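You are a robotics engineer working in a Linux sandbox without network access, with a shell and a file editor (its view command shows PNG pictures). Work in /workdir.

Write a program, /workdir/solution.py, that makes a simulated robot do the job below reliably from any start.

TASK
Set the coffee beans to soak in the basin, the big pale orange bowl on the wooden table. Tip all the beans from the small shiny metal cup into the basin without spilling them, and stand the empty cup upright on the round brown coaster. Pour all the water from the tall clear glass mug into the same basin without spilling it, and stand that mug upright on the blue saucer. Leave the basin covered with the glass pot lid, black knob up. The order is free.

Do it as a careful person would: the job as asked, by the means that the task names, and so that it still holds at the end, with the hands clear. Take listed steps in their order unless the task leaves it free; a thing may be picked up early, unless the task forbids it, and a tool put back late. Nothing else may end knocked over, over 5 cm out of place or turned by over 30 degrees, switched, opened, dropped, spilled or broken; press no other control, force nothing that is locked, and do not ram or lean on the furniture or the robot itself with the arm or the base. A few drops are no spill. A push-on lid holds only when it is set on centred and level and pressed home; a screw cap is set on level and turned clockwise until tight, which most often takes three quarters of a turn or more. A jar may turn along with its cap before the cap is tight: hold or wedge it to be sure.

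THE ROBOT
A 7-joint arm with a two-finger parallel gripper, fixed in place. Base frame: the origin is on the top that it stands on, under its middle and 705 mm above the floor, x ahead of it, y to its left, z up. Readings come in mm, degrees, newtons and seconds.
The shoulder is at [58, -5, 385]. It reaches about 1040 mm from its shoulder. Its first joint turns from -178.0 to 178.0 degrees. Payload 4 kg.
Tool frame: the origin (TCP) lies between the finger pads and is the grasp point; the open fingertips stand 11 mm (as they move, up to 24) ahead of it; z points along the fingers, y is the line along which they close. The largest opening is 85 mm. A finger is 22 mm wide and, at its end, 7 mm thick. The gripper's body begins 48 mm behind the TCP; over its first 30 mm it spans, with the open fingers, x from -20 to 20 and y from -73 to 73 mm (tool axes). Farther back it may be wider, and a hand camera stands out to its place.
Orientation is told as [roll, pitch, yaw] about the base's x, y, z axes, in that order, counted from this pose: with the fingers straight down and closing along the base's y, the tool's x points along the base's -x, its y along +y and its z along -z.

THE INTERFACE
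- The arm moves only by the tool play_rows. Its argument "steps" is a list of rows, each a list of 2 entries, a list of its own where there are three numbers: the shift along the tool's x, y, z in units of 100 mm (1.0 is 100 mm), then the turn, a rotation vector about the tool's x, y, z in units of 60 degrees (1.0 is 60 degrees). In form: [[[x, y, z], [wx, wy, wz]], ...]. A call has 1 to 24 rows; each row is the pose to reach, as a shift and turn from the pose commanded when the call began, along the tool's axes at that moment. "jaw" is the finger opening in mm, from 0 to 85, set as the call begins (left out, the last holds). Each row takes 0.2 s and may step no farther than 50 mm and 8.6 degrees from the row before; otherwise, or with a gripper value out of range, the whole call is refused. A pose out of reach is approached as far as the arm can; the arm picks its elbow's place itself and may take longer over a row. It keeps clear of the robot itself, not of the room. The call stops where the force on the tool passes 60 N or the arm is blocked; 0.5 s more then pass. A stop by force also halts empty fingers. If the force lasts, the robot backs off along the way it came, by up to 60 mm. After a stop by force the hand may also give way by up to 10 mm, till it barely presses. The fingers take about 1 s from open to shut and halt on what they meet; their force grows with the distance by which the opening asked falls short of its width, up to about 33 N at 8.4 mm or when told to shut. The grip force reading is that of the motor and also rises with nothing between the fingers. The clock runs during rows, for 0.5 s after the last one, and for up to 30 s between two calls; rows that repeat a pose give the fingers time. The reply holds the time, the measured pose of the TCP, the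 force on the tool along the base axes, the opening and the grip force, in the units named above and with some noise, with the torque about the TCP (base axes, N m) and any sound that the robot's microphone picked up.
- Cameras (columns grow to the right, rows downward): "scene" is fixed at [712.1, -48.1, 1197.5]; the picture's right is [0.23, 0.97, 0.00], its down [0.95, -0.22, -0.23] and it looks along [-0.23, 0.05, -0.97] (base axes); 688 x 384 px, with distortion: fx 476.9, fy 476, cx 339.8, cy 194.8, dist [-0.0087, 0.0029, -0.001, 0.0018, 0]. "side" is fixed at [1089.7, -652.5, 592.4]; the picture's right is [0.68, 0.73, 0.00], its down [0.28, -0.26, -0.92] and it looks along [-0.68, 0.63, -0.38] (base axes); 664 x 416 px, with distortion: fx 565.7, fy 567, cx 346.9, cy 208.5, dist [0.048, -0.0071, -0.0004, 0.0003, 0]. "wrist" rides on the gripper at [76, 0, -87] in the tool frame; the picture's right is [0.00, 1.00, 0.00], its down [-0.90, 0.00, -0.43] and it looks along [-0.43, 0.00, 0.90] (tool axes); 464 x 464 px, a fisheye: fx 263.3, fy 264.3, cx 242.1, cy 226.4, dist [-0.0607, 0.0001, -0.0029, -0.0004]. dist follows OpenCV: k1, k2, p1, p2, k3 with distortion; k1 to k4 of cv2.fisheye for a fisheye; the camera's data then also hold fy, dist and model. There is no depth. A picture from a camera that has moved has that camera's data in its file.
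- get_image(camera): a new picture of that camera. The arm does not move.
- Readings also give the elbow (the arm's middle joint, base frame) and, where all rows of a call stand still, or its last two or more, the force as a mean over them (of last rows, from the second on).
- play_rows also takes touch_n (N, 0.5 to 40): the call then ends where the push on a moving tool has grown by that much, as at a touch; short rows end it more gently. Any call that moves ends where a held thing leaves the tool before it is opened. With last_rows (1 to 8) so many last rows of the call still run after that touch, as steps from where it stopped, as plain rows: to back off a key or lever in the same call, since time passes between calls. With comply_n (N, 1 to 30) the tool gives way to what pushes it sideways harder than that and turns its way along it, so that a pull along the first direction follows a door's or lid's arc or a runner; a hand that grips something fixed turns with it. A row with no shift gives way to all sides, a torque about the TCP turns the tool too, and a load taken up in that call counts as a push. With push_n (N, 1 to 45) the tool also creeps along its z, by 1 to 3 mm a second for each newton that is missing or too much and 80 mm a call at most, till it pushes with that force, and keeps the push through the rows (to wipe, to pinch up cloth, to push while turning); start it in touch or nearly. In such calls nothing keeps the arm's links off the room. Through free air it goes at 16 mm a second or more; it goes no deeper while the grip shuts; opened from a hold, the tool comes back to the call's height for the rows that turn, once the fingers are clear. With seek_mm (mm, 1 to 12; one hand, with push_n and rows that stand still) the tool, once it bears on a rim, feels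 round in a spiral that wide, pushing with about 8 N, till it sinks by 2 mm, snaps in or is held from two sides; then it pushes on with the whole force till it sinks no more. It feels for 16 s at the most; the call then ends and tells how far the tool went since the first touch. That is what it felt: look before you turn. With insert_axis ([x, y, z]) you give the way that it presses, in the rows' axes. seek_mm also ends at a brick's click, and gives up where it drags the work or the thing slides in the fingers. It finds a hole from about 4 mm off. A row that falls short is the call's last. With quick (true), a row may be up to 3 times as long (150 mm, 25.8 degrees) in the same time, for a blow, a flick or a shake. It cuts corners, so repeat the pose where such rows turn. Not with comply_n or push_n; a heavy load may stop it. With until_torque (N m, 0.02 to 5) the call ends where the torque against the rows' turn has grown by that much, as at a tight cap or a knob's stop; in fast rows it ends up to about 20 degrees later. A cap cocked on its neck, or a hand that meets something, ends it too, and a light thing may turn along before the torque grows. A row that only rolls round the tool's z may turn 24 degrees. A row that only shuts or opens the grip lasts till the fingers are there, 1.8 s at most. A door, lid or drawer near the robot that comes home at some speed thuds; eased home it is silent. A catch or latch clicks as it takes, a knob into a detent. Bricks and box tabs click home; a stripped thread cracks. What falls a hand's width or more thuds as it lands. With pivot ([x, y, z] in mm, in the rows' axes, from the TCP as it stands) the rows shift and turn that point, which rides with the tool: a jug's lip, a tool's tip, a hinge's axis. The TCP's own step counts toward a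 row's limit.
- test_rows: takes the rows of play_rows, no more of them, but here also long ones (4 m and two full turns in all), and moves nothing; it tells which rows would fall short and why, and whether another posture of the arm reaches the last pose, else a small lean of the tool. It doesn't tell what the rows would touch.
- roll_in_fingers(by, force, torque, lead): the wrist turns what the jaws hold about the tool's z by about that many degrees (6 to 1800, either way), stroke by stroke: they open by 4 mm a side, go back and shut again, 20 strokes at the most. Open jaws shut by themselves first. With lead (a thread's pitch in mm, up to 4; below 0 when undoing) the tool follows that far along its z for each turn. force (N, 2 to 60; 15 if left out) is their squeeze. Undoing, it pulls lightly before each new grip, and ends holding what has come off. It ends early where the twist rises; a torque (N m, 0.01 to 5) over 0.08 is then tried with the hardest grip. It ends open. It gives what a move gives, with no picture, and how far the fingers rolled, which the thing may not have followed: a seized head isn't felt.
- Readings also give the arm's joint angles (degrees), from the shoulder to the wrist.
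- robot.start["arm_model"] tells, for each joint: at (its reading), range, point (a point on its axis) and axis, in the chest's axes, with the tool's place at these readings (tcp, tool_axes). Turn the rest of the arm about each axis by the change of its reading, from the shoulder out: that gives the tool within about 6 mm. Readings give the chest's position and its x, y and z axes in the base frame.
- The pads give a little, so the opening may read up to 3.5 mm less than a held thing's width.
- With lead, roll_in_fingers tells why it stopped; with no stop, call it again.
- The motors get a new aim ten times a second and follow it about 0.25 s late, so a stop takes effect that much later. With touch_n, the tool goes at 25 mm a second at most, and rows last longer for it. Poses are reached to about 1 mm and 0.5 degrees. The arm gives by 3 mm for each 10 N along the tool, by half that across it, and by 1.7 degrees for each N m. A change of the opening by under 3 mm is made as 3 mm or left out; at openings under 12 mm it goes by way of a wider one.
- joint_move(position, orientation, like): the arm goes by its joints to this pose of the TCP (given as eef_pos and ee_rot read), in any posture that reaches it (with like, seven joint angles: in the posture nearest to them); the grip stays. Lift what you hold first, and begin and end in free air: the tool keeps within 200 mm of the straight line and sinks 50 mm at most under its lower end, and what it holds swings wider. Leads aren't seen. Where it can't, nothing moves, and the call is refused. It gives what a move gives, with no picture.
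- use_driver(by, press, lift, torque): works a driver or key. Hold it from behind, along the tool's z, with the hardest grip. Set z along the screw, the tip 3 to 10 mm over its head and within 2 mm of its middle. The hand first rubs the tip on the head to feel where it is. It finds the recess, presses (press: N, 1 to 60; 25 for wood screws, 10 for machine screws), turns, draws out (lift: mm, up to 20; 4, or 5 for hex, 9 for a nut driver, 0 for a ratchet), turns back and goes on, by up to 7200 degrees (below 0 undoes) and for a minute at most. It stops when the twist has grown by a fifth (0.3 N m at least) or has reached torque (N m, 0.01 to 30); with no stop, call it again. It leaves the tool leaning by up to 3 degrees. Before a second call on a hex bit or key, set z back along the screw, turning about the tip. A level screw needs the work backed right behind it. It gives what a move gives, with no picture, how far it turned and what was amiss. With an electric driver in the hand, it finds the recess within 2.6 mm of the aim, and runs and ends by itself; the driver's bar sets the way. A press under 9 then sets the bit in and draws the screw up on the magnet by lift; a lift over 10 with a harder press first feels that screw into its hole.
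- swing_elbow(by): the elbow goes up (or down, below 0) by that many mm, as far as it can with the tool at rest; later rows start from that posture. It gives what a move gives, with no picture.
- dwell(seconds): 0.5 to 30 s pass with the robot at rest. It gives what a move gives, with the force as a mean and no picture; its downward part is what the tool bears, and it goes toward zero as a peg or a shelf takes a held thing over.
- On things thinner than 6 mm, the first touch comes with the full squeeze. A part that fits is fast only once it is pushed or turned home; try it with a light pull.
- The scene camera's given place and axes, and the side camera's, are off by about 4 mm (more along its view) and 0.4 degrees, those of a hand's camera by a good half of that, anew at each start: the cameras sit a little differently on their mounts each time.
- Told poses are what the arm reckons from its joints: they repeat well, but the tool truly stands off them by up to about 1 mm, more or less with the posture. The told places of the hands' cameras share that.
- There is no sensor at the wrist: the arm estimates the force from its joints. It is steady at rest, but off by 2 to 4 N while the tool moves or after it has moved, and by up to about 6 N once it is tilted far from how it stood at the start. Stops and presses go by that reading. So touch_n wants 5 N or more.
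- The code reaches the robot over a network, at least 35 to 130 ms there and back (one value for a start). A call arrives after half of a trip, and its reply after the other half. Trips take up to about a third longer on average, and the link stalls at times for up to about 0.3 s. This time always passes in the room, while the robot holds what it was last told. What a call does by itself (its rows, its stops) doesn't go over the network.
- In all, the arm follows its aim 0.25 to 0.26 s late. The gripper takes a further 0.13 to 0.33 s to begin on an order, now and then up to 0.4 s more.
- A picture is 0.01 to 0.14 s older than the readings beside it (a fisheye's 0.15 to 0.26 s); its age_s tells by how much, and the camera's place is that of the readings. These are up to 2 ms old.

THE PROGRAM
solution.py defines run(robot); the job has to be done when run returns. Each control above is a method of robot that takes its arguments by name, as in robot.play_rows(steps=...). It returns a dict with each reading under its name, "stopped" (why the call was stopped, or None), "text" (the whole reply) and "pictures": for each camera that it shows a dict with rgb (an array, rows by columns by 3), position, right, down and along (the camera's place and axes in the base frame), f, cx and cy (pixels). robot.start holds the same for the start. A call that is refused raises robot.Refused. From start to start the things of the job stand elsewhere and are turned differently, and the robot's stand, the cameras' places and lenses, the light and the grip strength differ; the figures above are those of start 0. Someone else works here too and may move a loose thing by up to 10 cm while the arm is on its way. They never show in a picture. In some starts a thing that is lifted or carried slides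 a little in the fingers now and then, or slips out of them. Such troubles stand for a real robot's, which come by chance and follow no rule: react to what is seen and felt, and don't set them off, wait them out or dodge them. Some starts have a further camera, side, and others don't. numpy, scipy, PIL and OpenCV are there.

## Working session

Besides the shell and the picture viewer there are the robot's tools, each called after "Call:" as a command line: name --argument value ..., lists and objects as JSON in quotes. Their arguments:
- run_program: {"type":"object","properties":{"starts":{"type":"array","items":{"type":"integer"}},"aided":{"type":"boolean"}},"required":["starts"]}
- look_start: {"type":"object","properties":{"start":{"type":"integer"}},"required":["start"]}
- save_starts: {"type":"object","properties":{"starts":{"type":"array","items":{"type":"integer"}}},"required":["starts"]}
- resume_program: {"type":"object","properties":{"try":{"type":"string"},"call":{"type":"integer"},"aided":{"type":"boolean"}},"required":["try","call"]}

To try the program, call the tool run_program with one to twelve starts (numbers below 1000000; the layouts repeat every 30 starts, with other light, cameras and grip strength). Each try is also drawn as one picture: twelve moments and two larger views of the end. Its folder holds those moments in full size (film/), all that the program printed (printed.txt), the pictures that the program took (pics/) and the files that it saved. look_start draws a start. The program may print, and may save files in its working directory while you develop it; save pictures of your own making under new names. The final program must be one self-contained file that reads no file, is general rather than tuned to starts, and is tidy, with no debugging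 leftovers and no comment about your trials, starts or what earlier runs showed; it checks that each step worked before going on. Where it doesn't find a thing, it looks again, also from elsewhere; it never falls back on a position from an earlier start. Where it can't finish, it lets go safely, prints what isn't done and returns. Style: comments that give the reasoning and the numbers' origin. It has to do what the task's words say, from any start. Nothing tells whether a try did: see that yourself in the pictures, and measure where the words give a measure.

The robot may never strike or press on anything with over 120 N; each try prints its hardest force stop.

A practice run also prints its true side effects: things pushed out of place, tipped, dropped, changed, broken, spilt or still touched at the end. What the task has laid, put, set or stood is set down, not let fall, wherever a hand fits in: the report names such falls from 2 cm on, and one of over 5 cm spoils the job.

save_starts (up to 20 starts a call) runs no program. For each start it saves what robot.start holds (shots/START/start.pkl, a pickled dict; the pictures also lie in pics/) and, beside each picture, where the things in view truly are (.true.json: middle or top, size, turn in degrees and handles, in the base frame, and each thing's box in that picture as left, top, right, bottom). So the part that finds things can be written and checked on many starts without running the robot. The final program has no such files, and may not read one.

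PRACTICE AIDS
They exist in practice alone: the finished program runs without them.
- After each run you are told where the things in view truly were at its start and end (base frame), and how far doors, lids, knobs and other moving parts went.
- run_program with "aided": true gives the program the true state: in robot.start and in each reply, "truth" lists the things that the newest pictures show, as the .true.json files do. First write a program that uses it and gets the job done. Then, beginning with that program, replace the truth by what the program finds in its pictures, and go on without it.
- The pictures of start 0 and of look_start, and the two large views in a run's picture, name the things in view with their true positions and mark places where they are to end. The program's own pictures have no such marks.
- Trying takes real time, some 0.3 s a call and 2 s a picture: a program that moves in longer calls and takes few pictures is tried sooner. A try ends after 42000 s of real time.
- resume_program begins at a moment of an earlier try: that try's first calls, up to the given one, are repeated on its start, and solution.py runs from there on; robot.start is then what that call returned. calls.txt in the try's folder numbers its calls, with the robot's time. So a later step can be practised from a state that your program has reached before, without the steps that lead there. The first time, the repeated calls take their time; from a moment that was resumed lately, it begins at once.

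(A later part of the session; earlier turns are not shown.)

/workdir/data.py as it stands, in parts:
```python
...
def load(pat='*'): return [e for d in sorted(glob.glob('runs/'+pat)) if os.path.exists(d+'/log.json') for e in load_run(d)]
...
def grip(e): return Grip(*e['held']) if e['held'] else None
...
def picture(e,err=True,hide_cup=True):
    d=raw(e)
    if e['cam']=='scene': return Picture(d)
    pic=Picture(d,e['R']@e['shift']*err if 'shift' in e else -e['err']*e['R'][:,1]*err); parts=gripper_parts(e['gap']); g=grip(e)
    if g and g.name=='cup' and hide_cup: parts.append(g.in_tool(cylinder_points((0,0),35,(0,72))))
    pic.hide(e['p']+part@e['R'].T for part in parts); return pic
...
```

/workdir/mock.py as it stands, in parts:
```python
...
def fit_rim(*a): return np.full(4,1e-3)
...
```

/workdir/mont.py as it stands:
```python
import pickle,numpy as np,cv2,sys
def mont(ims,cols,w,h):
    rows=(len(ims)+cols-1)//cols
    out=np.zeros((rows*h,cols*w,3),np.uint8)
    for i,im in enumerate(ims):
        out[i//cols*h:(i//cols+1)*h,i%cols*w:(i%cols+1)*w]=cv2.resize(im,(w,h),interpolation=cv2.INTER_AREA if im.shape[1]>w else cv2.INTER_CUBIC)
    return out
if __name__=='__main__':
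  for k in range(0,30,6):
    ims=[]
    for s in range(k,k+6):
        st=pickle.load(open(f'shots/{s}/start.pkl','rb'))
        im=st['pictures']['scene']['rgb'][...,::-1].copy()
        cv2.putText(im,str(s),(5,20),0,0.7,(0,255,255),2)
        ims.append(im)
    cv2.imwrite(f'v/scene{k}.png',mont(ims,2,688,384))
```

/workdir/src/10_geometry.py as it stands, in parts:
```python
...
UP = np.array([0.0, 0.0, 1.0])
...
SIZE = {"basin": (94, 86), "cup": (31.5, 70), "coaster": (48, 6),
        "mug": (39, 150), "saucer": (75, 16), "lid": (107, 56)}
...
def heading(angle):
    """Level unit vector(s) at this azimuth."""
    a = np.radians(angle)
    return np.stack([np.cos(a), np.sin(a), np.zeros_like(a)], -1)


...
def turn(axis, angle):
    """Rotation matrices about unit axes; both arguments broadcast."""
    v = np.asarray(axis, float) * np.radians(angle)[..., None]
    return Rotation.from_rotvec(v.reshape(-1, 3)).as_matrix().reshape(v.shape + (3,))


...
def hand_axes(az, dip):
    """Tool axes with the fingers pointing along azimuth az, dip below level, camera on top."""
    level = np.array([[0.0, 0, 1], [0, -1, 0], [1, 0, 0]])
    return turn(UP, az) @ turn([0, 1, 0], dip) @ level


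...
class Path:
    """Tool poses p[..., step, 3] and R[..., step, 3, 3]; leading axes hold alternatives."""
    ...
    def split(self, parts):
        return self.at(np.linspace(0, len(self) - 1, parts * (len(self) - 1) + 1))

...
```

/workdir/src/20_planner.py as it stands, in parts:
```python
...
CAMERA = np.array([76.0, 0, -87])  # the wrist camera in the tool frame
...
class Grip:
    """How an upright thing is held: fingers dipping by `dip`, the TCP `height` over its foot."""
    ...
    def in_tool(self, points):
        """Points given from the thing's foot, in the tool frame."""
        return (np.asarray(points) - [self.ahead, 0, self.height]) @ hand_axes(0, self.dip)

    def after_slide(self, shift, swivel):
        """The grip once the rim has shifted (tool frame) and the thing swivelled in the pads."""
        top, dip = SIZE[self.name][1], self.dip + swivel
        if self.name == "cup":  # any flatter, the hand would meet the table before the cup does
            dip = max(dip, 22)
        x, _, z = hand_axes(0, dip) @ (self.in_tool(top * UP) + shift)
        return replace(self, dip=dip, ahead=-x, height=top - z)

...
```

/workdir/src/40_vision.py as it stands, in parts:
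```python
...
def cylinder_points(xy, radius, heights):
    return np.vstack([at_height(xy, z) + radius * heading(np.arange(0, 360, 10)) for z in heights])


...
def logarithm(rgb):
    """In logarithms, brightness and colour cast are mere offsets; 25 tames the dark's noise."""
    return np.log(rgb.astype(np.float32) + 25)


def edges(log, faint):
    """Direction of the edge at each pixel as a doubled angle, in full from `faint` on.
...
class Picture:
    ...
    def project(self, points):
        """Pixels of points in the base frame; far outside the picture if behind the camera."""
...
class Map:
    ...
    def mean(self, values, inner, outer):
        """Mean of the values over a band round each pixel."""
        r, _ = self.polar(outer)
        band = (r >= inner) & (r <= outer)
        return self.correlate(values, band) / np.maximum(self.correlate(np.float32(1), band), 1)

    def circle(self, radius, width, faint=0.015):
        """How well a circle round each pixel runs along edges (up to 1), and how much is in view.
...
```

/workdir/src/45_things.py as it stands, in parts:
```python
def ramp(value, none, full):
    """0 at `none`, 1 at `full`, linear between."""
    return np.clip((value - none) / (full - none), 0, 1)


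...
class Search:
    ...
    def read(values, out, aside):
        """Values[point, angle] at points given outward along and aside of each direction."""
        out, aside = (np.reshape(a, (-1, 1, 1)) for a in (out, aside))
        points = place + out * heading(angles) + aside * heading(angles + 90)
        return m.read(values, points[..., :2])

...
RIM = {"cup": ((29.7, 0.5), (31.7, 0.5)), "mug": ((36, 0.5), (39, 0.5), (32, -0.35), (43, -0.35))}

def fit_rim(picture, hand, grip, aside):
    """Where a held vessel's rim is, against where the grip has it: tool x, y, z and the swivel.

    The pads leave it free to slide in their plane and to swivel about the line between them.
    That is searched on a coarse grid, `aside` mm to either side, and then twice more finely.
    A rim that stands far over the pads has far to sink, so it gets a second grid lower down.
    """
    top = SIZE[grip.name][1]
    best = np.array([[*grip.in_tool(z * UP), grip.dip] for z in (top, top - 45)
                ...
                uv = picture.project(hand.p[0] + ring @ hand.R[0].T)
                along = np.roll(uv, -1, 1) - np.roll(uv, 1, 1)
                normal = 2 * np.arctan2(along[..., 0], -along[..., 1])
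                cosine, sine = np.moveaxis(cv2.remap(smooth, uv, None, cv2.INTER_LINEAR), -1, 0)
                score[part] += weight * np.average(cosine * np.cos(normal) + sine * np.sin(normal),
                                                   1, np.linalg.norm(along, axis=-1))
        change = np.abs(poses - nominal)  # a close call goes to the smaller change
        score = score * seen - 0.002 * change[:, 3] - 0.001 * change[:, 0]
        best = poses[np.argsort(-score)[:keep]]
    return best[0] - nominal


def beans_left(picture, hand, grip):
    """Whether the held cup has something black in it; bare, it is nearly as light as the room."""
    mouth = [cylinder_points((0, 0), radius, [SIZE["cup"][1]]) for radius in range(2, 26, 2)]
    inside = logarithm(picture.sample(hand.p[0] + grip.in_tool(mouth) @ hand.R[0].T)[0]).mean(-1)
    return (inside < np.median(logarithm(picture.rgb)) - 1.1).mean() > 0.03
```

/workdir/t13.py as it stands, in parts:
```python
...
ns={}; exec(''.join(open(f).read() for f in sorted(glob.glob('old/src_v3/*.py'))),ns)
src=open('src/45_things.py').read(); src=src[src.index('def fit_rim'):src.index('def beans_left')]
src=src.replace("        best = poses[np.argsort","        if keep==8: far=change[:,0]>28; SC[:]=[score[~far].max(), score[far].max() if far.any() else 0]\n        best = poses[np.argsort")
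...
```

View /workdir/v/t.png

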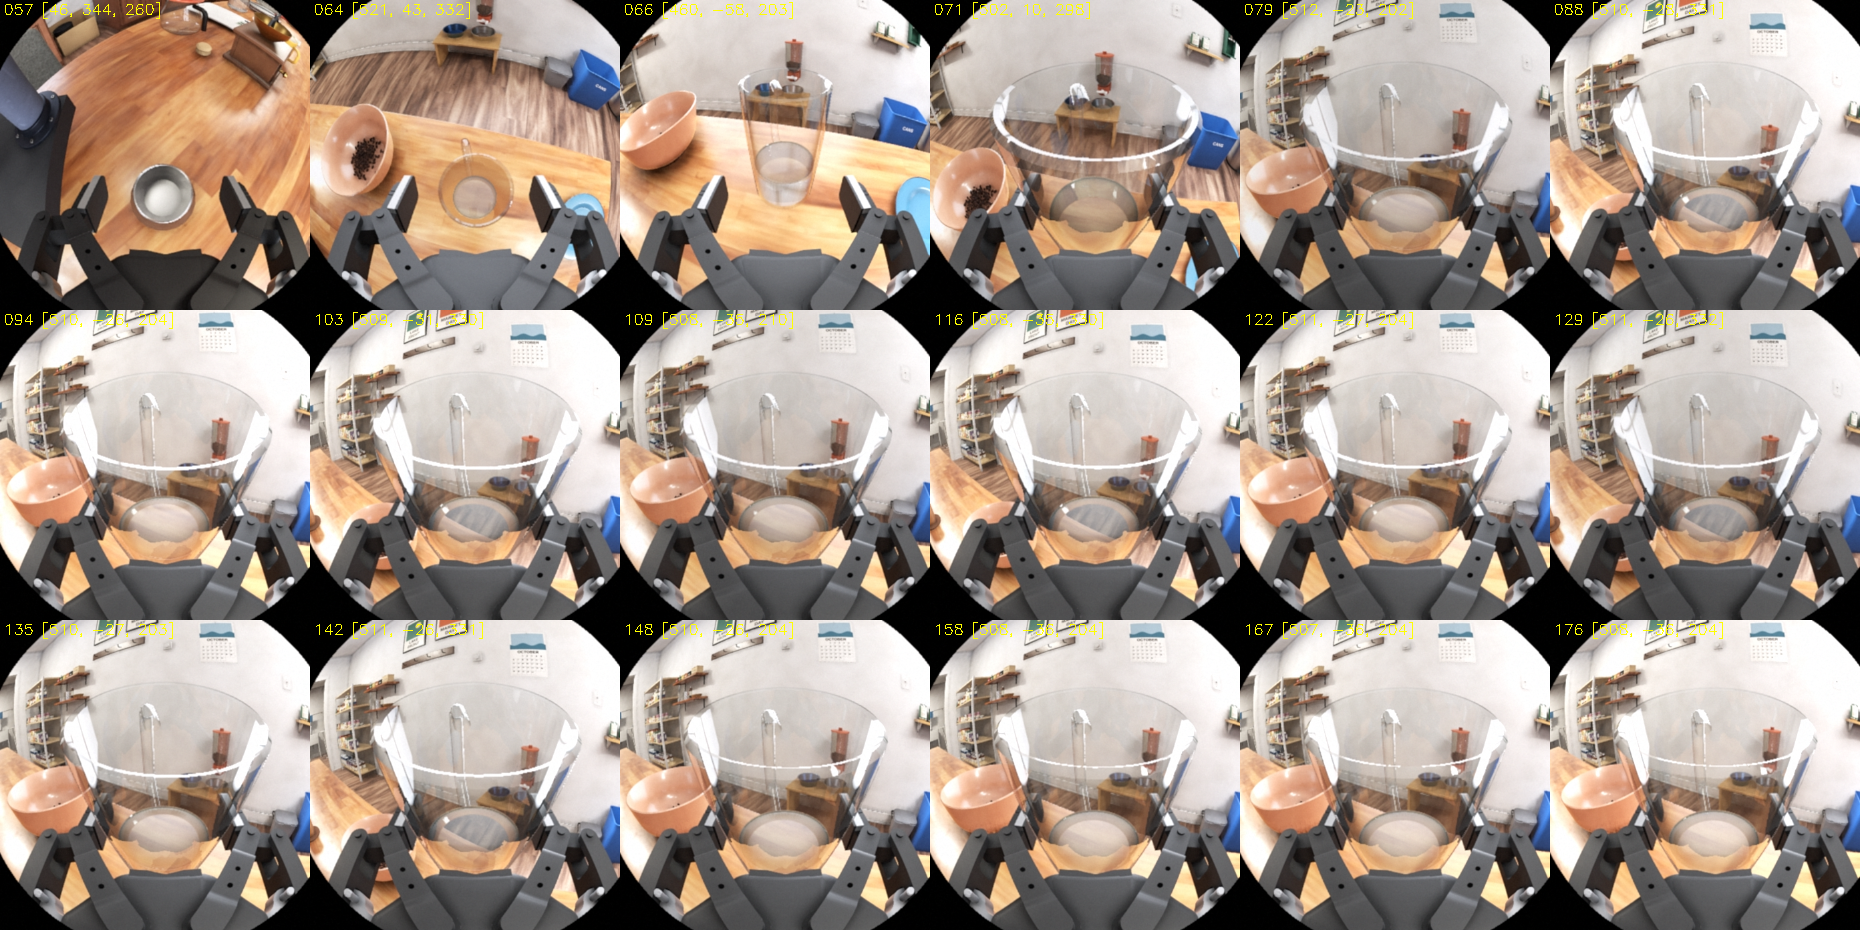

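View /workdir/runs/021_start452/film.png

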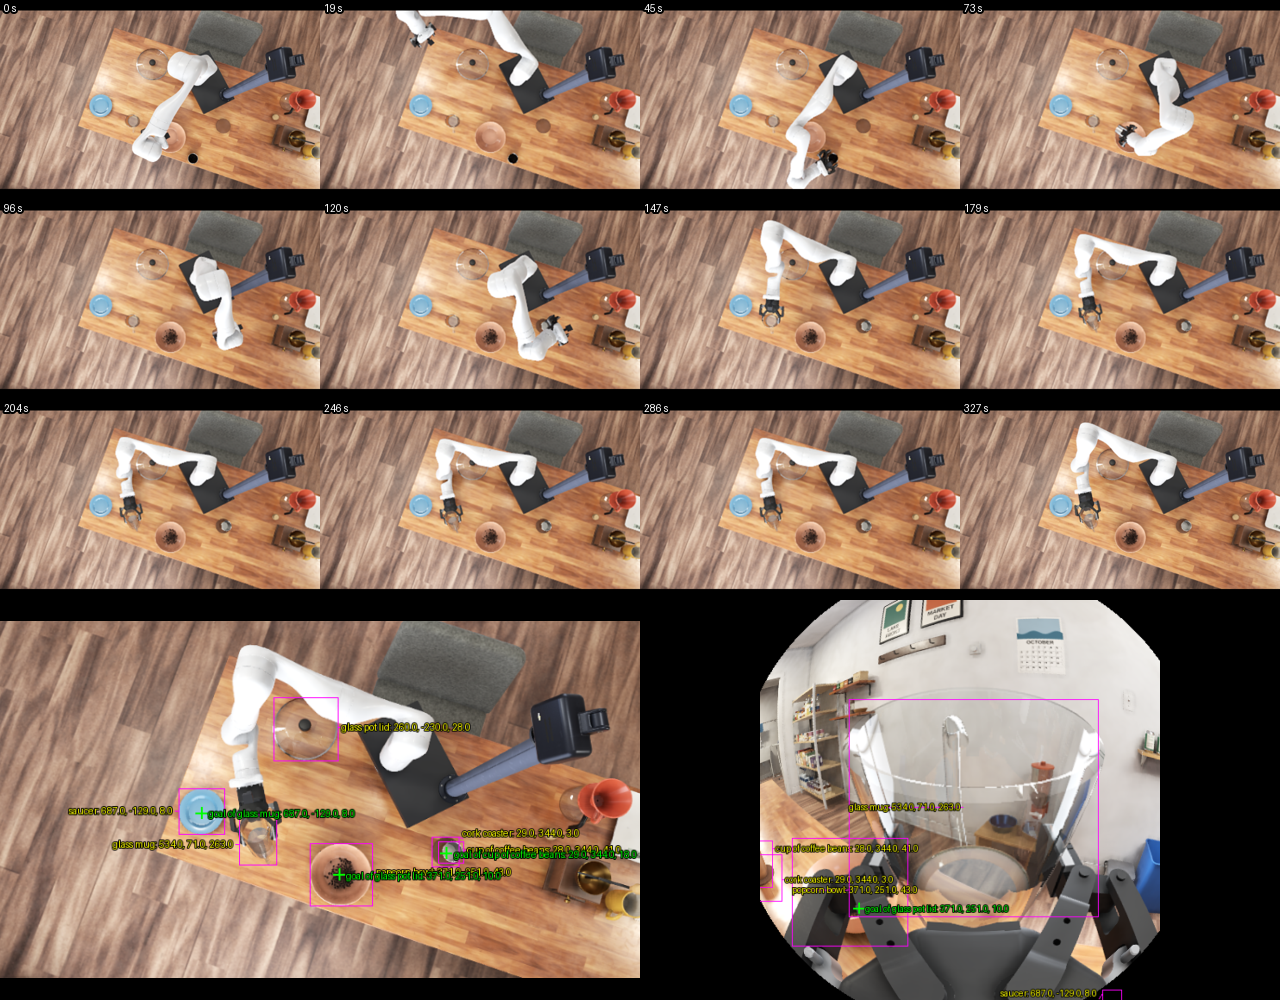

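```bash
cd /workdir && cat > t24.py <<'E'
from data import *
def wr(d,n):
    f=glob.glob(d+'/pics/%03d_wrist.png'%n)[0]; j=json.load(open(f[:-4]+'.json')); j['rgb']=cv2.imread(f)[...,::-1]
    y=np.array(j['right']); dn=np.array(j['down']); al=np.array(j['along'])
    C=np.array([[0,1,0],[-.9,0,-.43],[-.43,0,.9]]); R=Rotation.from_matrix(np.array([y,dn,al]).T@C).as_matrix()
    p=np.array(j['position'])-R@CAMERA
    return j,p,R
def draw(im,pic,p,R,g,col):
    for r in (36,39):
        uv=pic.project(p+g.in_tool(cylinder_points((0,0),r,[SIZE[g.name][1]]))@R.T)
        for u in uv: cv2.circle(im,tuple((u*2).round().astype(int)),2,col,-1)
if __name__=='__main__':
  d='runs/021_start452'
  j,p,R=wr(d,15 if glob.glob(d+'/pics/015_wrist.png') else int(sorted(glob.glob(d+'/pics/*wrist.png'))[4].split('/')[-1][:3]))
  print([ (f.split('/')[-1][:3],round(json.load(open(f[:-4]+'.json'))['position'][2])) for f in sorted(glob.glob(d+'/pics/*wrist.png'))[:8]])
  for f in sorted(glob.glob(d+'/pics/*wrist.png'))[:8]:
    j,p,R=wr(d,int(f.split('/')[-1][:3]))
    if abs(p[2]-42)<3:
        dip=np.degrees(np.arcsin(-R[2,2])); shift=-fit_rim(Picture(j),Path(p,R),Grip('cup',round(dip),42),8)[:3]; print('shift',shift,dip)
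  g=Grip('mug',18,76); ims=[]
  for n in (71,79,88):
    j,p,R=wr(d,n); pic=Picture(j,R@shift); print(n,p.round(1),'dip',np.degrees(np.arcsin(-R[2,2])).round(1))
    im=cv2.resize(np.ascontiguousarray(j['rgb'][...,::-1]),None,fx=2,fy=2,interpolation=cv2.INTER_CUBIC)
    draw(im,pic,p,R,Grip('mug',18,76),(0,255,0))
    r=fit_rim(pic,Path(p,R),g,2); g=g.after_slide(r[:3],r[3]*(abs(r[3])>5)); print(r,g,'from nominal',fit_rim(pic,Path(p,R),Grip('mug',18,76),2))
    draw(im,pic,p,R,g,(0,0,255)); ims.append(im[100:700,100:850])
  cv2.imwrite('v/t.png',np.hstack(ims[:2]))
E
OMP_NUM_THREADS=1 python3 t24.py
```

```text
[('000', 489), ('004', 432), ('014', 251), ('016', 204), ('020', 157), ('023', 276), ('028', 350), ('032', 274)]
shift [ 2.6 -1.4 -2.3] 35.04404007116691
71 [532.9  60.4 198.5] dip 18.3
[ 3.3  1.1 -2.7  0.5] Grip(name='mug', dip=np.float64(18.0), height=np.float64(71.97961478559887), handle=None, ahead=np.float64(1.5326456628408391)) from nominal [ 3.3  1.1 -2.7  0.5]
79 [535.8  66.8 133.1] dip -4.4
[-0.4  0.9  1.6  1.7] Grip(name='mug', dip=np.float64(18.0), height=np.float64(72.86991543283558), handle=None, ahead=np.float64(0.087009208703819)) from nominal [ 3.   0.9 -1.1  1.7]
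88 [533.2  60.6 261.4] dip -4.0
[ 0.8  1.1 -2.   0.5] Grip(name='mug', dip=np.float64(18.0), height=np.float64(71.53858905686431), handle=None, ahead=np.float64(1.757359495512915)) from nominal [ 3.4  1.1 -2.1  1.2]
```

View /workdir/v/t.png

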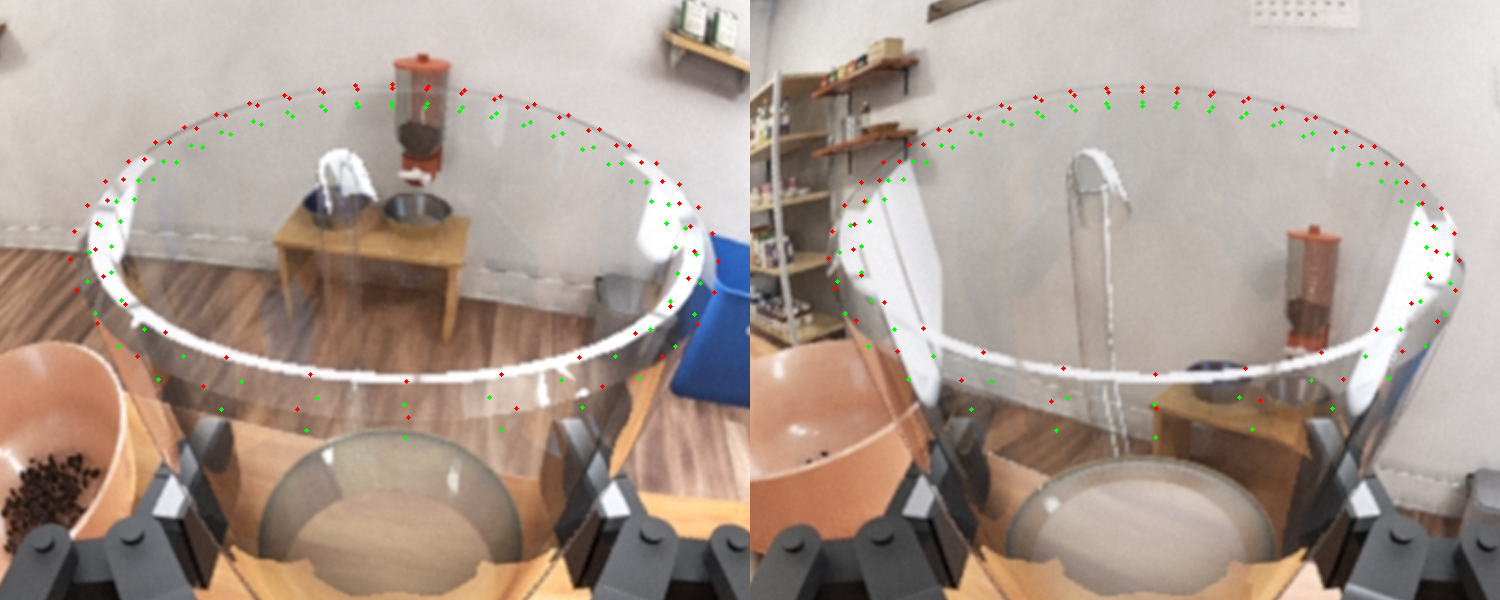

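```bash
cd /workdir && cat > t25.py <<'E'
from t24 import *
import inspect
src=open('src/45_things.py').read(); a=src.index('def fit_rim'); b=src.index('def beans_left')
exec(src[a:b].replace('def fit_rim','def fit_dbg').replace("        best = poses[np.argsort(-score)[:keep]]\n","        best = poses[np.argsort(-score)[:keep]]; LOG.append((best-nominal,np.sort(score)[::-1][:keep]))\n"))
d='runs/021_start452'; rng=np.random.default_rng(0)
j,p,R=wr(d,71); shift=np.array([2.6,-1.4,-2.3]); bad=None
for k in range(10):
    LOG=[]; s=shift+rng.normal(0,.6,3); R2=R@turn([0,1,0],rng.normal(0,.4))
    r=fit_dbg(Picture(j,R@s),Path(p,R2),Grip('mug',18,76),2); print(r,'%.3f'%LOG[-1][1][0],'| coarse',LOG[0][0][0],'%.3f'%LOG[0][1][0],LOG[0][0][-1],'%.3f'%LOG[0][1][-1])
    if abs(r[3])>10: bad=(s,R2,r)
if bad:
    s,R2,r=bad; im=cv2.resize(np.ascontiguousarray(j['rgb'][...,::-1]),None,fx=2,fy=2,interpolation=cv2.INTER_CUBIC)
    g=Grip('mug',18,76).after_slide(r[:3],r[3]); print(g); draw(im,Picture(j,R@s),p,R2,g,(0,0,255)); cv2.imwrite('v/t.png',im)
E
OMP_NUM_THREADS=1 python3 t25.py
```

```text
[ 3.3  0.6 -1.9  1. ] 0.565 | coarse [ 3.  0. -2.  0.] 0.413 [ 4.5  0.  -4.   0. ] 0.366
[ 3.   1.1 -0.8  0.7] 0.583 | coarse [-20.3   0.   21.9 -21. ] 0.391 [-21.8   0.   27.9 -18. ] 0.361
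[ 3.   0.  -2.9  1. ] 0.578 | coarse [-21.8   0.   21.9 -21. ] 0.403 [-23.3   0.   23.9 -21. ] 0.365
[ 1.9  0.6 -3.6  1.3] 0.572 | coarse [ 1.5  0.  -4.   0. ] 0.420 [-20.3   0.   19.9 -18. ] 0.368
[ 3.3  0.6 -1.9  0.5] 0.575 | coarse [ 3.  0. -2.  0.] 0.404 [-18.8   0.   21.9 -18. ] 0.362
[ 3.4  2.  -2.4  1.2] 0.573 | coarse [ 3.  2. -2.  0.] 0.430 [-21.8   2.   25.9 -18. ] 0.374
[-20.6   2.   20.3 -21.7] 0.517 | coarse [-20.3   0.   19.9 -21. ] 0.390 [-20.3   0.   23.9 -18. ] 0.375
[ 3.   1.1 -3.2  1. ] 0.591 | coarse [ 3.  0. -4.  0.] 0.408 [-23.3   0.   27.9 -18. ] 0.368
[ 3.4  1.5 -1.9  1.1] 0.575 | coarse [ 3.  0. -2.  0.] 0.420 [3. 2. 0. 3.] 0.382
[ 3.   1.1 -0.8  0.2] 0.567 | coarse [-21.8   0.   23.9 -21. ] 0.394 [-24.8   0.   29.9 -21. ] 0.361
Grip(name='mug', dip=np.float64(-3.6999999999999993), height=np.float64(100.54154432337732), handle=None, ahead=np.float64(5.815282412715731))
```

View /workdir/v/t.png

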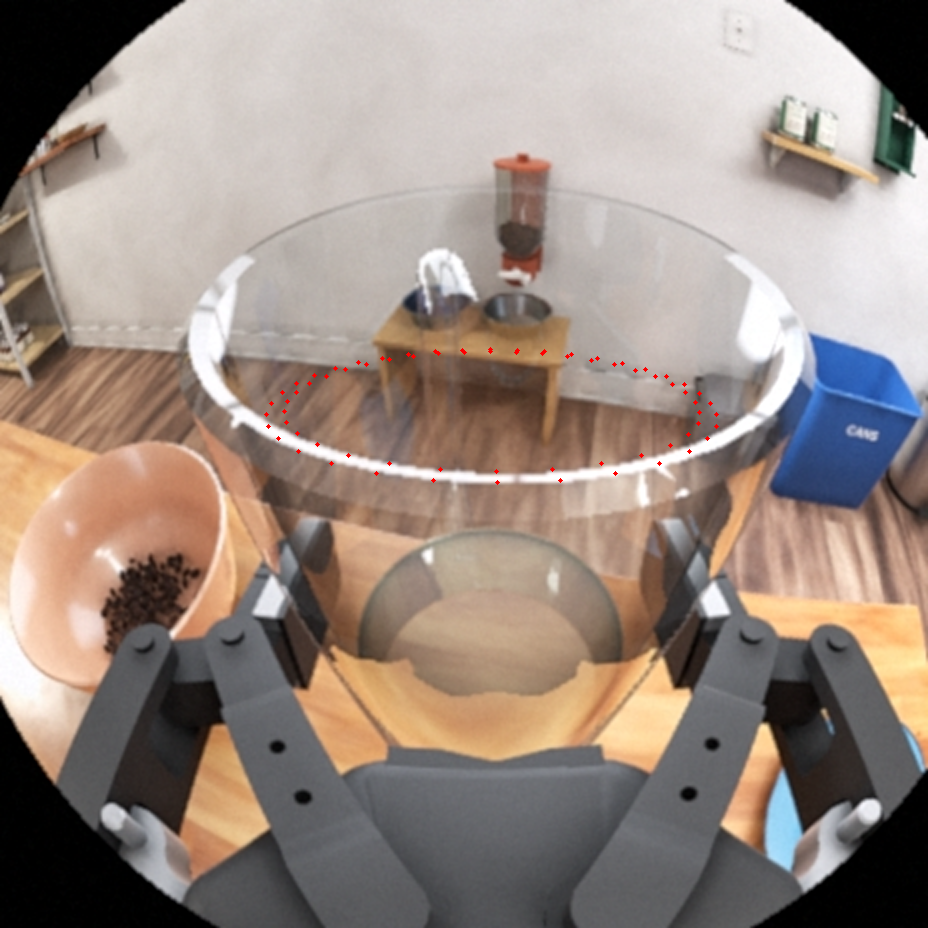

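```bash
cd /workdir && cat > t26.py <<'E'
from t24 import *
def sectors(picture,hand,name,poses,smooth):
    """fit per pose and per eighth of the ring, and the length of each eighth"""
    axes=hand_axes(0,poses[:,3]); S=np.zeros((len(poses),4)); W=np.zeros((len(poses),4))
    for part in np.array_split(np.arange(len(poses)),1+len(poses)//10000):
        for radius,weight in RIM[name]:
            ring=poses[part,None,:3]+radius*heading(np.arange(-43.125,315,3.75))@axes[part]
            uv=picture.project(hand.p[0]+ring@hand.R[0].T)
            along=np.roll(uv,-1,1)-np.roll(uv,1,1); normal=2*np.arctan2(along[...,0],-along[...,1])
            c,s=np.moveaxis(cv2.remap(smooth,uv,None,cv2.INTER_LINEAR),-1,0)
            l=np.linalg.norm(along,axis=-1).reshape(-1,4,24); f=(c*np.cos(normal)+s*np.sin(normal)).reshape(-1,4,24)
            S[part]+=weight*(f*l).sum(2)/l.sum(2); W[part]=l.sum(2)
    seen=ramp(((CAMERA-poses[:,:3])*axes[:,2]).sum(1),5,20)*((poses[:,:3]*axes[:,2]).sum(1)>5)
    return S,W,seen
V={'len':lambda S,W:(S*W).sum(1)/W.sum(1),'even':lambda S,W:S.mean(1),'min':lambda S,W:(S.mean(1)+S.min(1))/2,'lenmin':lambda S,W:((S*W).sum(1)/W.sum(1)*2+S.min(1))/3}
def apart(poses,score,keep,d):
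    order=np.argsort(-score)[:2000]; out=[]
    for i in order:
        if all(np.abs(poses[i]-poses[k]).max()>d for k in out): out.append(i)
        if len(out)==keep: break
    return out
def cands(picture,hand,grip,aside=2):
    top=SIZE[grip.name][1]
    seeds=np.array([[*grip.in_tool(z*UP),grip.dip] for z in (top,top-45) if z==top or z>grip.height]); nominal=seeds[0]
    field=np.dstack(edges(logarithm(picture.rgb),0.012))
    def grid(c,spans,steps): return (c[:,None]+np.array(list(itertools.product(*(np.arange(-a,a+b/2,b) for a,b in zip(spans,steps)))))).reshape(-1,4)
    P0=grid(seeds,(27,aside,16,21),(1.5,2,2,3)); S0=sectors(picture,hand,grip.name,P0,cv2.GaussianBlur(field,(0,0),2.5)); res={}
    f1,f2=cv2.GaussianBlur(field,(0,0),1.2),cv2.GaussianBlur(field,(0,0),1)
    for v,fn in V.items():
        best=P0[apart(P0,fn(*S0[:2])*S0[2],12,3.5)]
        for spans,steps,sm in (((1.5,1.5,1.5,2.4),(.75,1.5,.75,1.2),f1),((.8,.6,.8,1),(.4,.6,.4,.5),f2)):
            P=grid(best,spans,steps); S=sectors(picture,hand,grip.name,P,sm); sc=(fn(*S[:2])*S[2]).reshape(len(best),-1)
            best=P.reshape(len(best),-1,4)[np.arange(len(best)),sc.argmax(1)]
        res[v]=(best-nominal,sc.max(1))
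    return res
if __name__=='__main__':
    part=int(sys.argv[1]); out=[]
    L=[e for e in load('0*') if e['cam']=='wrist' and e.get('held') and e['held'][0]=='mug' and 'shift' in e and 'mug' in e.get('seen',[]) and e['held'][2]<130]
    print(len(L),flush=True)
    for e in L[part::2]:
        out.append((e,cands(picture(e),Path(e['p'],e['R']),grip(e))))
    if part==0:
        for n in (71,79,88,94,148):
            j,p,R=wr('runs/021_start452',n); out.append((n,cands(Picture(j,R@[2.6,-1.4,-2.3]),Path(p,R),Grip('mug',18,76))))
    pickle.dump(out,open('v/c%d.pkl'%part,'wb'))
E
(OMP_NUM_THREADS=1 python3 t26.py 0 > o1.txt 2>&1 & OMP_NUM_THREADS=1 python3 t26.py 1 > o2.txt 2>&1; wait); cat o1.txt o2.txt
```

```text
115
115
```

```bash
cd /workdir && ls && cat t26.py && wc -l src/* && ls -la v/c0.pkl v/c1.pkl
```

```text
__pycache__
build.sh
data.py
dev
kin0.py
m2.py
mock.py
mont.py
o1.txt
o2.txt
old
pics
runs
shots
show.py
solution.py
src
start0
t.py
t10.py
t11.py
t12.py
t13.py
t14.py
t15.py
t16.py
t17.py
t18.py
t19.py
t2.py
t20.py
t21.py
t22.py
t23.py
t24.py
t25.py
t26.py
t3.py
t4.py
t5.py
t6.py
t7.py
t8.py
t9.py
tplan.py
tplan2.py
tv0.py
tv1.py
tv2.py
tv3.py
v
vw.py
from t24 import *
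def sectors(picture,hand,name,poses,smooth):
    """fit per pose and per eighth of the ring, and the length of each eighth"""
    axes=hand_axes(0,poses[:,3]); S=np.zeros((len(poses),4)); W=np.zeros((len(poses),4))
    for part in np.array_split(np.arange(len(poses)),1+len(poses)//10000):
        for radius,weight in RIM[name]:
            ring=poses[part,None,:3]+radius*heading(np.arange(-43.125,315,3.75))@axes[part]
            uv=picture.project(hand.p[0]+ring@hand.R[0].T)
            along=np.roll(uv,-1,1)-np.roll(uv,1,1); normal=2*np.arctan2(along[...,0],-along[...,1])
            c,s=np.moveaxis(cv2.remap(smooth,uv,None,cv2.INTER_LINEAR),-1,0)
            l=np.linalg.norm(along,axis=-1).reshape(-1,4,24); f=(c*np.cos(normal)+s*np.sin(normal)).reshape(-1,4,24)
            S[part]+=weight*(f*l).sum(2)/l.sum(2); W[part]=l.sum(2)
    seen=ramp(((CAMERA-poses[:,:3])*axes[:,2]).sum(1),5,20)*((poses[:,:3]*axes[:,2]).sum(1)>5)
    return S,W,seen
V={'len':lambda S,W:(S*W).sum(1)/W.sum(1),'even':lambda S,W:S.mean(1),'min':lambda S,W:(S.mean(1)+S.min(1))/2,'lenmin':lambda S,W:((S*W).sum(1)/W.sum(1)*2+S.min(1))/3}
def apart(poses,score,keep,d):
    order=np.argsort(-score)[:2000]; out=[]
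    for i in order:
        if all(np.abs(poses[i]-poses[k]).max()>d for k in out): out.append(i)
        if len(out)==keep: break
    return out
def cands(picture,hand,grip,aside=2):
    top=SIZE[grip.name][1]
    seeds=np.array([[*grip.in_tool(z*UP),grip.dip] for z in (top,top-45) if z==top or z>grip.height]); nominal=seeds[0]
    field=np.dstack(edges(logarithm(picture.rgb),0.012))
    def grid(c,spans,steps): return (c[:,None]+np.array(list(itertools.product(*(np.arange(-a,a+b/2,b) for a,b in zip(spans,steps)))))).reshape(-1,4)
    P0=grid(seeds,(27,aside,16,21),(1.5,2,2,3)); S0=sectors(picture,hand,grip.name,P0,cv2.GaussianBlur(field,(0,0),2.5)); res={}
    f1,f2=cv2.GaussianBlur(field,(0,0),1.2),cv2.GaussianBlur(field,(0,0),1)
    for v,fn in V.items():
        best=P0[apart(P0,fn(*S0[:2])*S0[2],12,3.5)]
        for spans,steps,sm in (((1.5,1.5,1.5,2.4),(.75,1.5,.75,1.2),f1),((.8,.6,.8,1),(.4,.6,.4,.5),f2)):
            P=grid(best,spans,steps); S=sectors(picture,hand,grip.name,P,sm); sc=(fn(*S[:2])*S[2]).reshape(len(best),-1)
            best=P.reshape(len(best),-1,4)[np.arange(len(best)),sc.argmax(1)]
        res[v]=(best-nominal,sc.max(1))
    return res
if __name__=='__main__':
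    part=int(sys.argv[1]); out=[]
    L=[e for e in load('0*') if e['cam']=='wrist' and e.get('held') and e['held'][0]=='mug' and 'shift' in e and 'mug' in e.get('seen',[]) and e['held'][2]<130]
    print(len(L),flush=True)
    for e in L[part::2]:
        out.append((e,cands(picture(e),Path(e['p'],e['R']),grip(e))))
    if part==0:
        for n in (71,79,88,94,148):
            j,p,R=wr('runs/021_start452',n); out.append((n,cands(Picture(j,R@[2.6,-1.4,-2.3]),Path(p,R),Grip('mug',18,76))))
    pickle.dump(out,open('v/c%d.pkl'%part,'wb'))
  196 src/10_geometry.py
  370 src/20_planner.py
  144 src/30_arm.py
  180 src/40_vision.py
  220 src/45_things.py
  199 src/50_survey.py
  376 src/60_job.py
 1685 total
-rw-r--r-- 1 agent agent 261627 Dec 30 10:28 v/c0.pkl
-rw-r--r-- 1 agent agent 246206 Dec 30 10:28 v/c1.pkl
```

```bash
cd /workdir && cat src/45_things.py
```

```text
def ramp(value, none, full):
    """0 at `none`, 1 at `full`, linear between."""
    return np.clip((value - none) / (full - none), 0, 1)


# Each thing's clearest circle: its radius, and its height over the thing's foot.
OUTLINE = {"basin": (93, 85), "cup": (30.5, 70), "coaster": (47.5, 5),
           "mug": (37.5, 149), "saucer": (74, 15), "lid": (18.5, 52)}
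FALLEN_OUTLINE = (73, 58)  # the lying cup from above: its length, enlarged by nearness, and width


class Search:
    """Where a thing may stand in one picture: a score from 0 to 1 for each place on a map.

    The colour limits lie well outside the spread of the things' colours, in logarithms, over
    pictures in many lights: bluishness (blue over red) is about -0.7 for the table's wood, -0.5
    for basin and coaster, -0.1 for grey and +0.4 for the saucer.
    """

    def __init__(self, picture, middle, half, whole=False):
        self.picture, self.middle, self.half = picture, middle, half
        self.cell = 2 if picture.fisheye else 3  # about a pixel
        # Short arcs fit by chance somewhere on a whole table, so there most of a circle must show.
        self.in_view = (0.3, 0.85) if whole else (0.2, 0.4)

    def map(self, z):
        return Map(self.picture, self.middle, self.half, self.middle[2] + z, self.cell)

    def outline(self, radius, z):
        """A map, its circle score, and brightness and bluishness inside and round the circle."""
        m = self.map(z)
        score, seen = m.circle(radius, 1.2)
        inside = [m.mean(v, 0, 0.85 * radius) for v in (m.light, m.blue)]
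        around = [m.mean(v, radius + 6, radius + 22) for v in (m.light, m.blue)]
        return m, np.maximum(score, 0) * ramp(seen, *self.in_view), inside, around

    def cup(self):
        """With beans in it, it is black inside, and stands out against wood."""
        m, score, (light, _), (light_around, blue_around) = self.outline(29, 70)
        return m, score * ramp(light_around - light, 0.6, 1.0) * ramp(blue_around, -0.1, -0.25)

    def empty_cup(self):
        m, score, (_, blue), (_, blue_around) = self.outline(*OUTLINE["cup"])
        return m, score * ramp(blue - blue_around, 0.0, 0.15)

    def fallen_cup(self):
        """On its side it is a grey oblong, with stripes of light along its axis."""
        m = self.map(FALLEN_AXIS)
        grey = m.mean(m.blue, 0, 22)
        return m, (m.oblong(*FALLEN_OUTLINE, range(0, 180, 10)).max(0) * ramp(grey, -0.4, -0.25)
                   * ramp(grey - m.mean(m.blue, 50, 66), 0.1, 0.25))

    def coaster(self):
        """Evenly brown, darker and less yellow than the table."""
        radius = OUTLINE["coaster"][0]
        m, score, (light, blue), (light_around, _) = self.outline(*OUTLINE["coaster"])
        spread = np.sqrt(np.maximum(m.mean(m.light**2, 0, 0.85 * radius) - light**2, 0))
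        green = m.mean(m.green, 0, 0.85 * radius) - m.mean(m.green, radius + 6, radius + 22)
        return m, (score * ramp(light_around - light, -0.1, 0.02) * ramp(blue, -0.2, -0.35)
                   * ramp(spread, 0.13, 0.07) * ramp(green, -0.005, -0.025))

    def saucer(self):
        m, score, (light, blue), (_, blue_around) = self.outline(*OUTLINE["saucer"])
        return m, (score * ramp(blue, 0, 0.12) * ramp(blue - blue_around, 0.1, 0.3)
                   * ramp(light, 4.2, 4.6))

    def basin(self):
        """Its wall is orange, and less yellow than the table."""
        m, score, _, _ = self.outline(*OUTLINE["basin"])
        return m, (score * ramp(m.mean(m.blue, 70, 86), -0.1, -0.22)
                   * ramp(m.mean(m.green, 70, 86), 0.01, -0.01))

    def lid(self):
        """A black knob with the steel rim round it."""
        m, score, (light, _), (light_around, _) = self.outline(*OUTLINE["lid"])
        rim = np.maximum(self.map(4).circle(106, 2)[0], 0)
        rim = ndimage.maximum_filter(rim, 1 + 2 * int(4 / self.cell))
        return m, np.sqrt(score * rim) * ramp(light_around - light, 0.2, 0.5)

    def empty_mug(self):
        m = self.map(OUTLINE["mug"][1])
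        rim, seen = m.circle(OUTLINE["mug"][0], 1.2, faint=0.01)
        return m, np.maximum(rim, 0) * ramp(seen, *self.in_view)

    def water(self):
        """The water in the mug shows as a grey disc 40 to 65 mm up."""
        best = 0
        for z in (42, 51, 60):
            m, score, (light, blue), (light_around, blue_around) = self.outline(35, z)
            grey = ramp(blue - blue_around, 0.0, 0.08) * ramp(light_around - light, 0.6, 0.4)
            grey *= ramp(blue, 0.1, 0) * ramp(blue_around, -0.15, -0.3)
            best = np.maximum(best, score * grey)
        return m, best

    def mug(self):
        """The glass rim with the water under it."""
        m, rim = self.empty_mug()
        return m, np.sqrt(rim * ndimage.maximum_filter(self.water()[1], 1 + 2 * int(2 / self.cell)))


def refine(picture, name, place):
    """The thing's place from its outline alone, on a map as fine as the picture."""
    radius, z = OUTLINE[name]
    cell = max(0.8 * picture.grain(place + z * UP), 0.6)
    m = Map(picture, place, radius + 16, place[2] + z, cell)
    score = np.where(distance(m.xy, place) < 7, m.circle(radius, 1.2, faint=0.03)[0], -1)
    return at_height(m.peaks(score, 1)[0][1], place[2])


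def fallen_cup_pose(picture, place):
    """The middle of the lying cup and the azimuth of its axis, either way, seen from above."""
    m, angles = Map(picture, place, 66, place[2] + FALLEN_AXIS, 1), np.arange(0, 180, 4.0)
    scores = m.oblong(*FALLEN_OUTLINE, angles) * (distance(m.xy, place) < 12)
    best = scores.max((1, 2)).argmax()
    return at_height(m.peaks(scores[best], 1)[0][1], place[2]), angles[best]


def greyness_of_end(picture, place, az):
    """How much bluer than the table the lying cup's end toward az is, seen from a slant.

    The mouth is grey inside, about 0.5 bluer; the foot mirrors the table.
    """
    disc = np.array([cylinder_points((0, 0), radius, [35]) for radius in range(2, 18, 2)])
    end = place + FALLEN_AXIS * UP + disc @ (turn(UP, az) @ turn([0, 1, 0], 90)).T
    colours = [picture.sample(points)[0] for points in (end, end * [1, 1, 0] + 25 * heading(az))]
    end, table = (np.median(logarithm(rgb) @ [-1, 0, 1]) for rgb in colours)
    return end - table


def handle_direction(picture, place, expected=None):
    """Azimuth of the mug's handle, seen from above.

    Its top is a strip 9 mm wide, paler and bluer than the ground, in a dark outline that ends in
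    a round tip about 69 mm out. Floor planks beyond the table's edge share one or two of these
    marks, so all are summed: the handle comes to about 1.7, the best plank to about 0.6.
    """
    m = Map(picture, place, 112, place[2] + HANDLE_TOP - 7, 0.7)
    angles = np.arange(-180, 180, 2.0)
    cosine, sine = edges(m.log, 0.01)
    light, blue = cv2.GaussianBlur(m.light, (0, 0), 0.6), cv2.GaussianBlur(m.blue, (0, 0), 1)

    def read(values, out, aside):
        """Values[point, angle] at points given outward along and aside of each direction."""
        out, aside = (np.reshape(a, (-1, 1, 1)) for a in (out, aside))
        points = place + out * heading(angles) + aside * heading(angles + 90)
        return m.read(values, points[..., :2])

    def edge(out, aside, normal):
        a = np.radians(2 * (angles + np.reshape(normal, (-1, 1))))
        fit = read(cosine, out, aside) * np.cos(a) + read(sine, out, aside) * np.sin(a)
        return (fit * read(m.clear, out, aside)).mean(0)

    def dark_line(out, aside, normal):
        x, y, _ = 2.4 * heading(normal).T
        beside = (read(light, out + x, aside + y) + read(light, out - x, aside - y)) / 2
        darker = np.tanh((beside - read(light, out, aside)) / 0.03)
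        return (darker * read(m.clear, out, aside)).mean(0)

    strip, beyond, arc = np.arange(48, 65), np.arange(78, 100), np.arange(-75, 76, 15)
    x, y, _ = 4.7 * heading(arc).T
    ground = np.maximum(read(blue, strip, 9), read(blue, strip, -9))
    tips = [edge(r + x, y, arc) + dark_line(r + x, y, arc) for r in (62.5, 64.5, 66.5)]
    score = (np.min([edge(strip, side, 90) for side in (4, -4)], 0)
             + np.min([dark_line(strip, side, 90) for side in (4.7, -4.7)], 0) / 2
             + np.max(tips, 0) / 2
             + np.tanh((read(blue, strip, 0) - ground) / 0.08).mean(0) / 3
             - sum(edge(strip, 13 * side, 90) + edge(beyond, 4 * side, 90) for side in (1, -1)) / 8)
    if expected is not None:  # an earlier view settles a close call
        score += 0.4 * (np.abs(wrap(angles - expected)) < 9)
    return float(angles[score.argmax()])


# The circles (radius, weight) of a vessel's rim from close by. No edge runs just beside the mug's
# rim, which tells it from the streaks in the glass.
RIM = {"cup": ((29.7, 0.5), (31.7, 0.5)), "mug": ((36, 0.5), (39, 0.5), (32, -0.35), (43, -0.35))}


def fit_rim(picture, hand, grip, aside):
    """Where a held vessel's rim is, against where the grip has it: tool x, y, z and the swivel.

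    The pads leave it free to slide in their plane and to swivel about the line between them.
    That is searched on a coarse grid, `aside` mm to either side, and then twice more finely.
    A rim that stands far over the pads has far to sink, so it gets a second grid lower down.
    """
    top = SIZE[grip.name][1]
    best = np.array([[*grip.in_tool(z * UP), grip.dip] for z in (top, top - 45)
                     if z == top or z > grip.height])
    field, nominal = np.dstack(edges(logarithm(picture.rgb), 0.012)), best[0]
    for spans, steps, blur, keep in (((27, aside, 16, 21), (1.5, 2, 2, 3), 2.5, 8),
                                     ((1.5, 1.5, 1.5, 2.4), (0.75, 1.5, 0.75, 1.2), 1.2, 3),
                                     ((0.8, 0.6, 0.8, 1), (0.4, 0.6, 0.4, 0.5), 1, 1)):
        smooth = cv2.GaussianBlur(field, (0, 0), blur)
        grid = itertools.product(*(np.arange(-a, a + b / 2, b) for a, b in zip(spans, steps)))
        poses = (best[:, None] + np.array(list(grid))).reshape(-1, 4)
        axes = hand_axes(0, poses[:, 3])
        seen = ramp(((CAMERA - poses[:, :3]) * axes[:, 2]).sum(1), 5, 20)  # edge on, any line fits
        seen *= (poses[:, :3] * axes[:, 2]).sum(1) > 5  # any lower, the pads would not hold it
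        score = np.zeros(len(poses))
        for part in np.array_split(np.arange(len(poses)), 1 + len(poses) // 10000):
            for radius, weight in RIM[grip.name]:
                ring = poses[part, None, :3] + radius * heading(np.arange(0, 360, 4)) @ axes[part]
                uv = picture.project(hand.p[0] + ring @ hand.R[0].T)
                along = np.roll(uv, -1, 1) - np.roll(uv, 1, 1)
                normal = 2 * np.arctan2(along[..., 0], -along[..., 1])
                cosine, sine = np.moveaxis(cv2.remap(smooth, uv, None, cv2.INTER_LINEAR), -1, 0)
                score[part] += weight * np.average(cosine * np.cos(normal) + sine * np.sin(normal),
                                                   1, np.linalg.norm(along, axis=-1))
        change = np.abs(poses - nominal)  # a close call goes to the smaller change
        score = score * seen - 0.002 * change[:, 3] - 0.001 * change[:, 0]
        best = poses[np.argsort(-score)[:keep]]
    return best[0] - nominal


def beans_left(picture, hand, grip):
    """Whether the held cup has something black in it; bare, it is nearly as light as the room."""
    mouth = [cylinder_points((0, 0), radius, [SIZE["cup"][1]]) for radius in range(2, 26, 2)]
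    inside = logarithm(picture.sample(hand.p[0] + grip.in_tool(mouth) @ hand.R[0].T)[0]).mean(-1)
    return (inside < np.median(logarithm(picture.rgb)) - 1.1).mean() > 0.03
```

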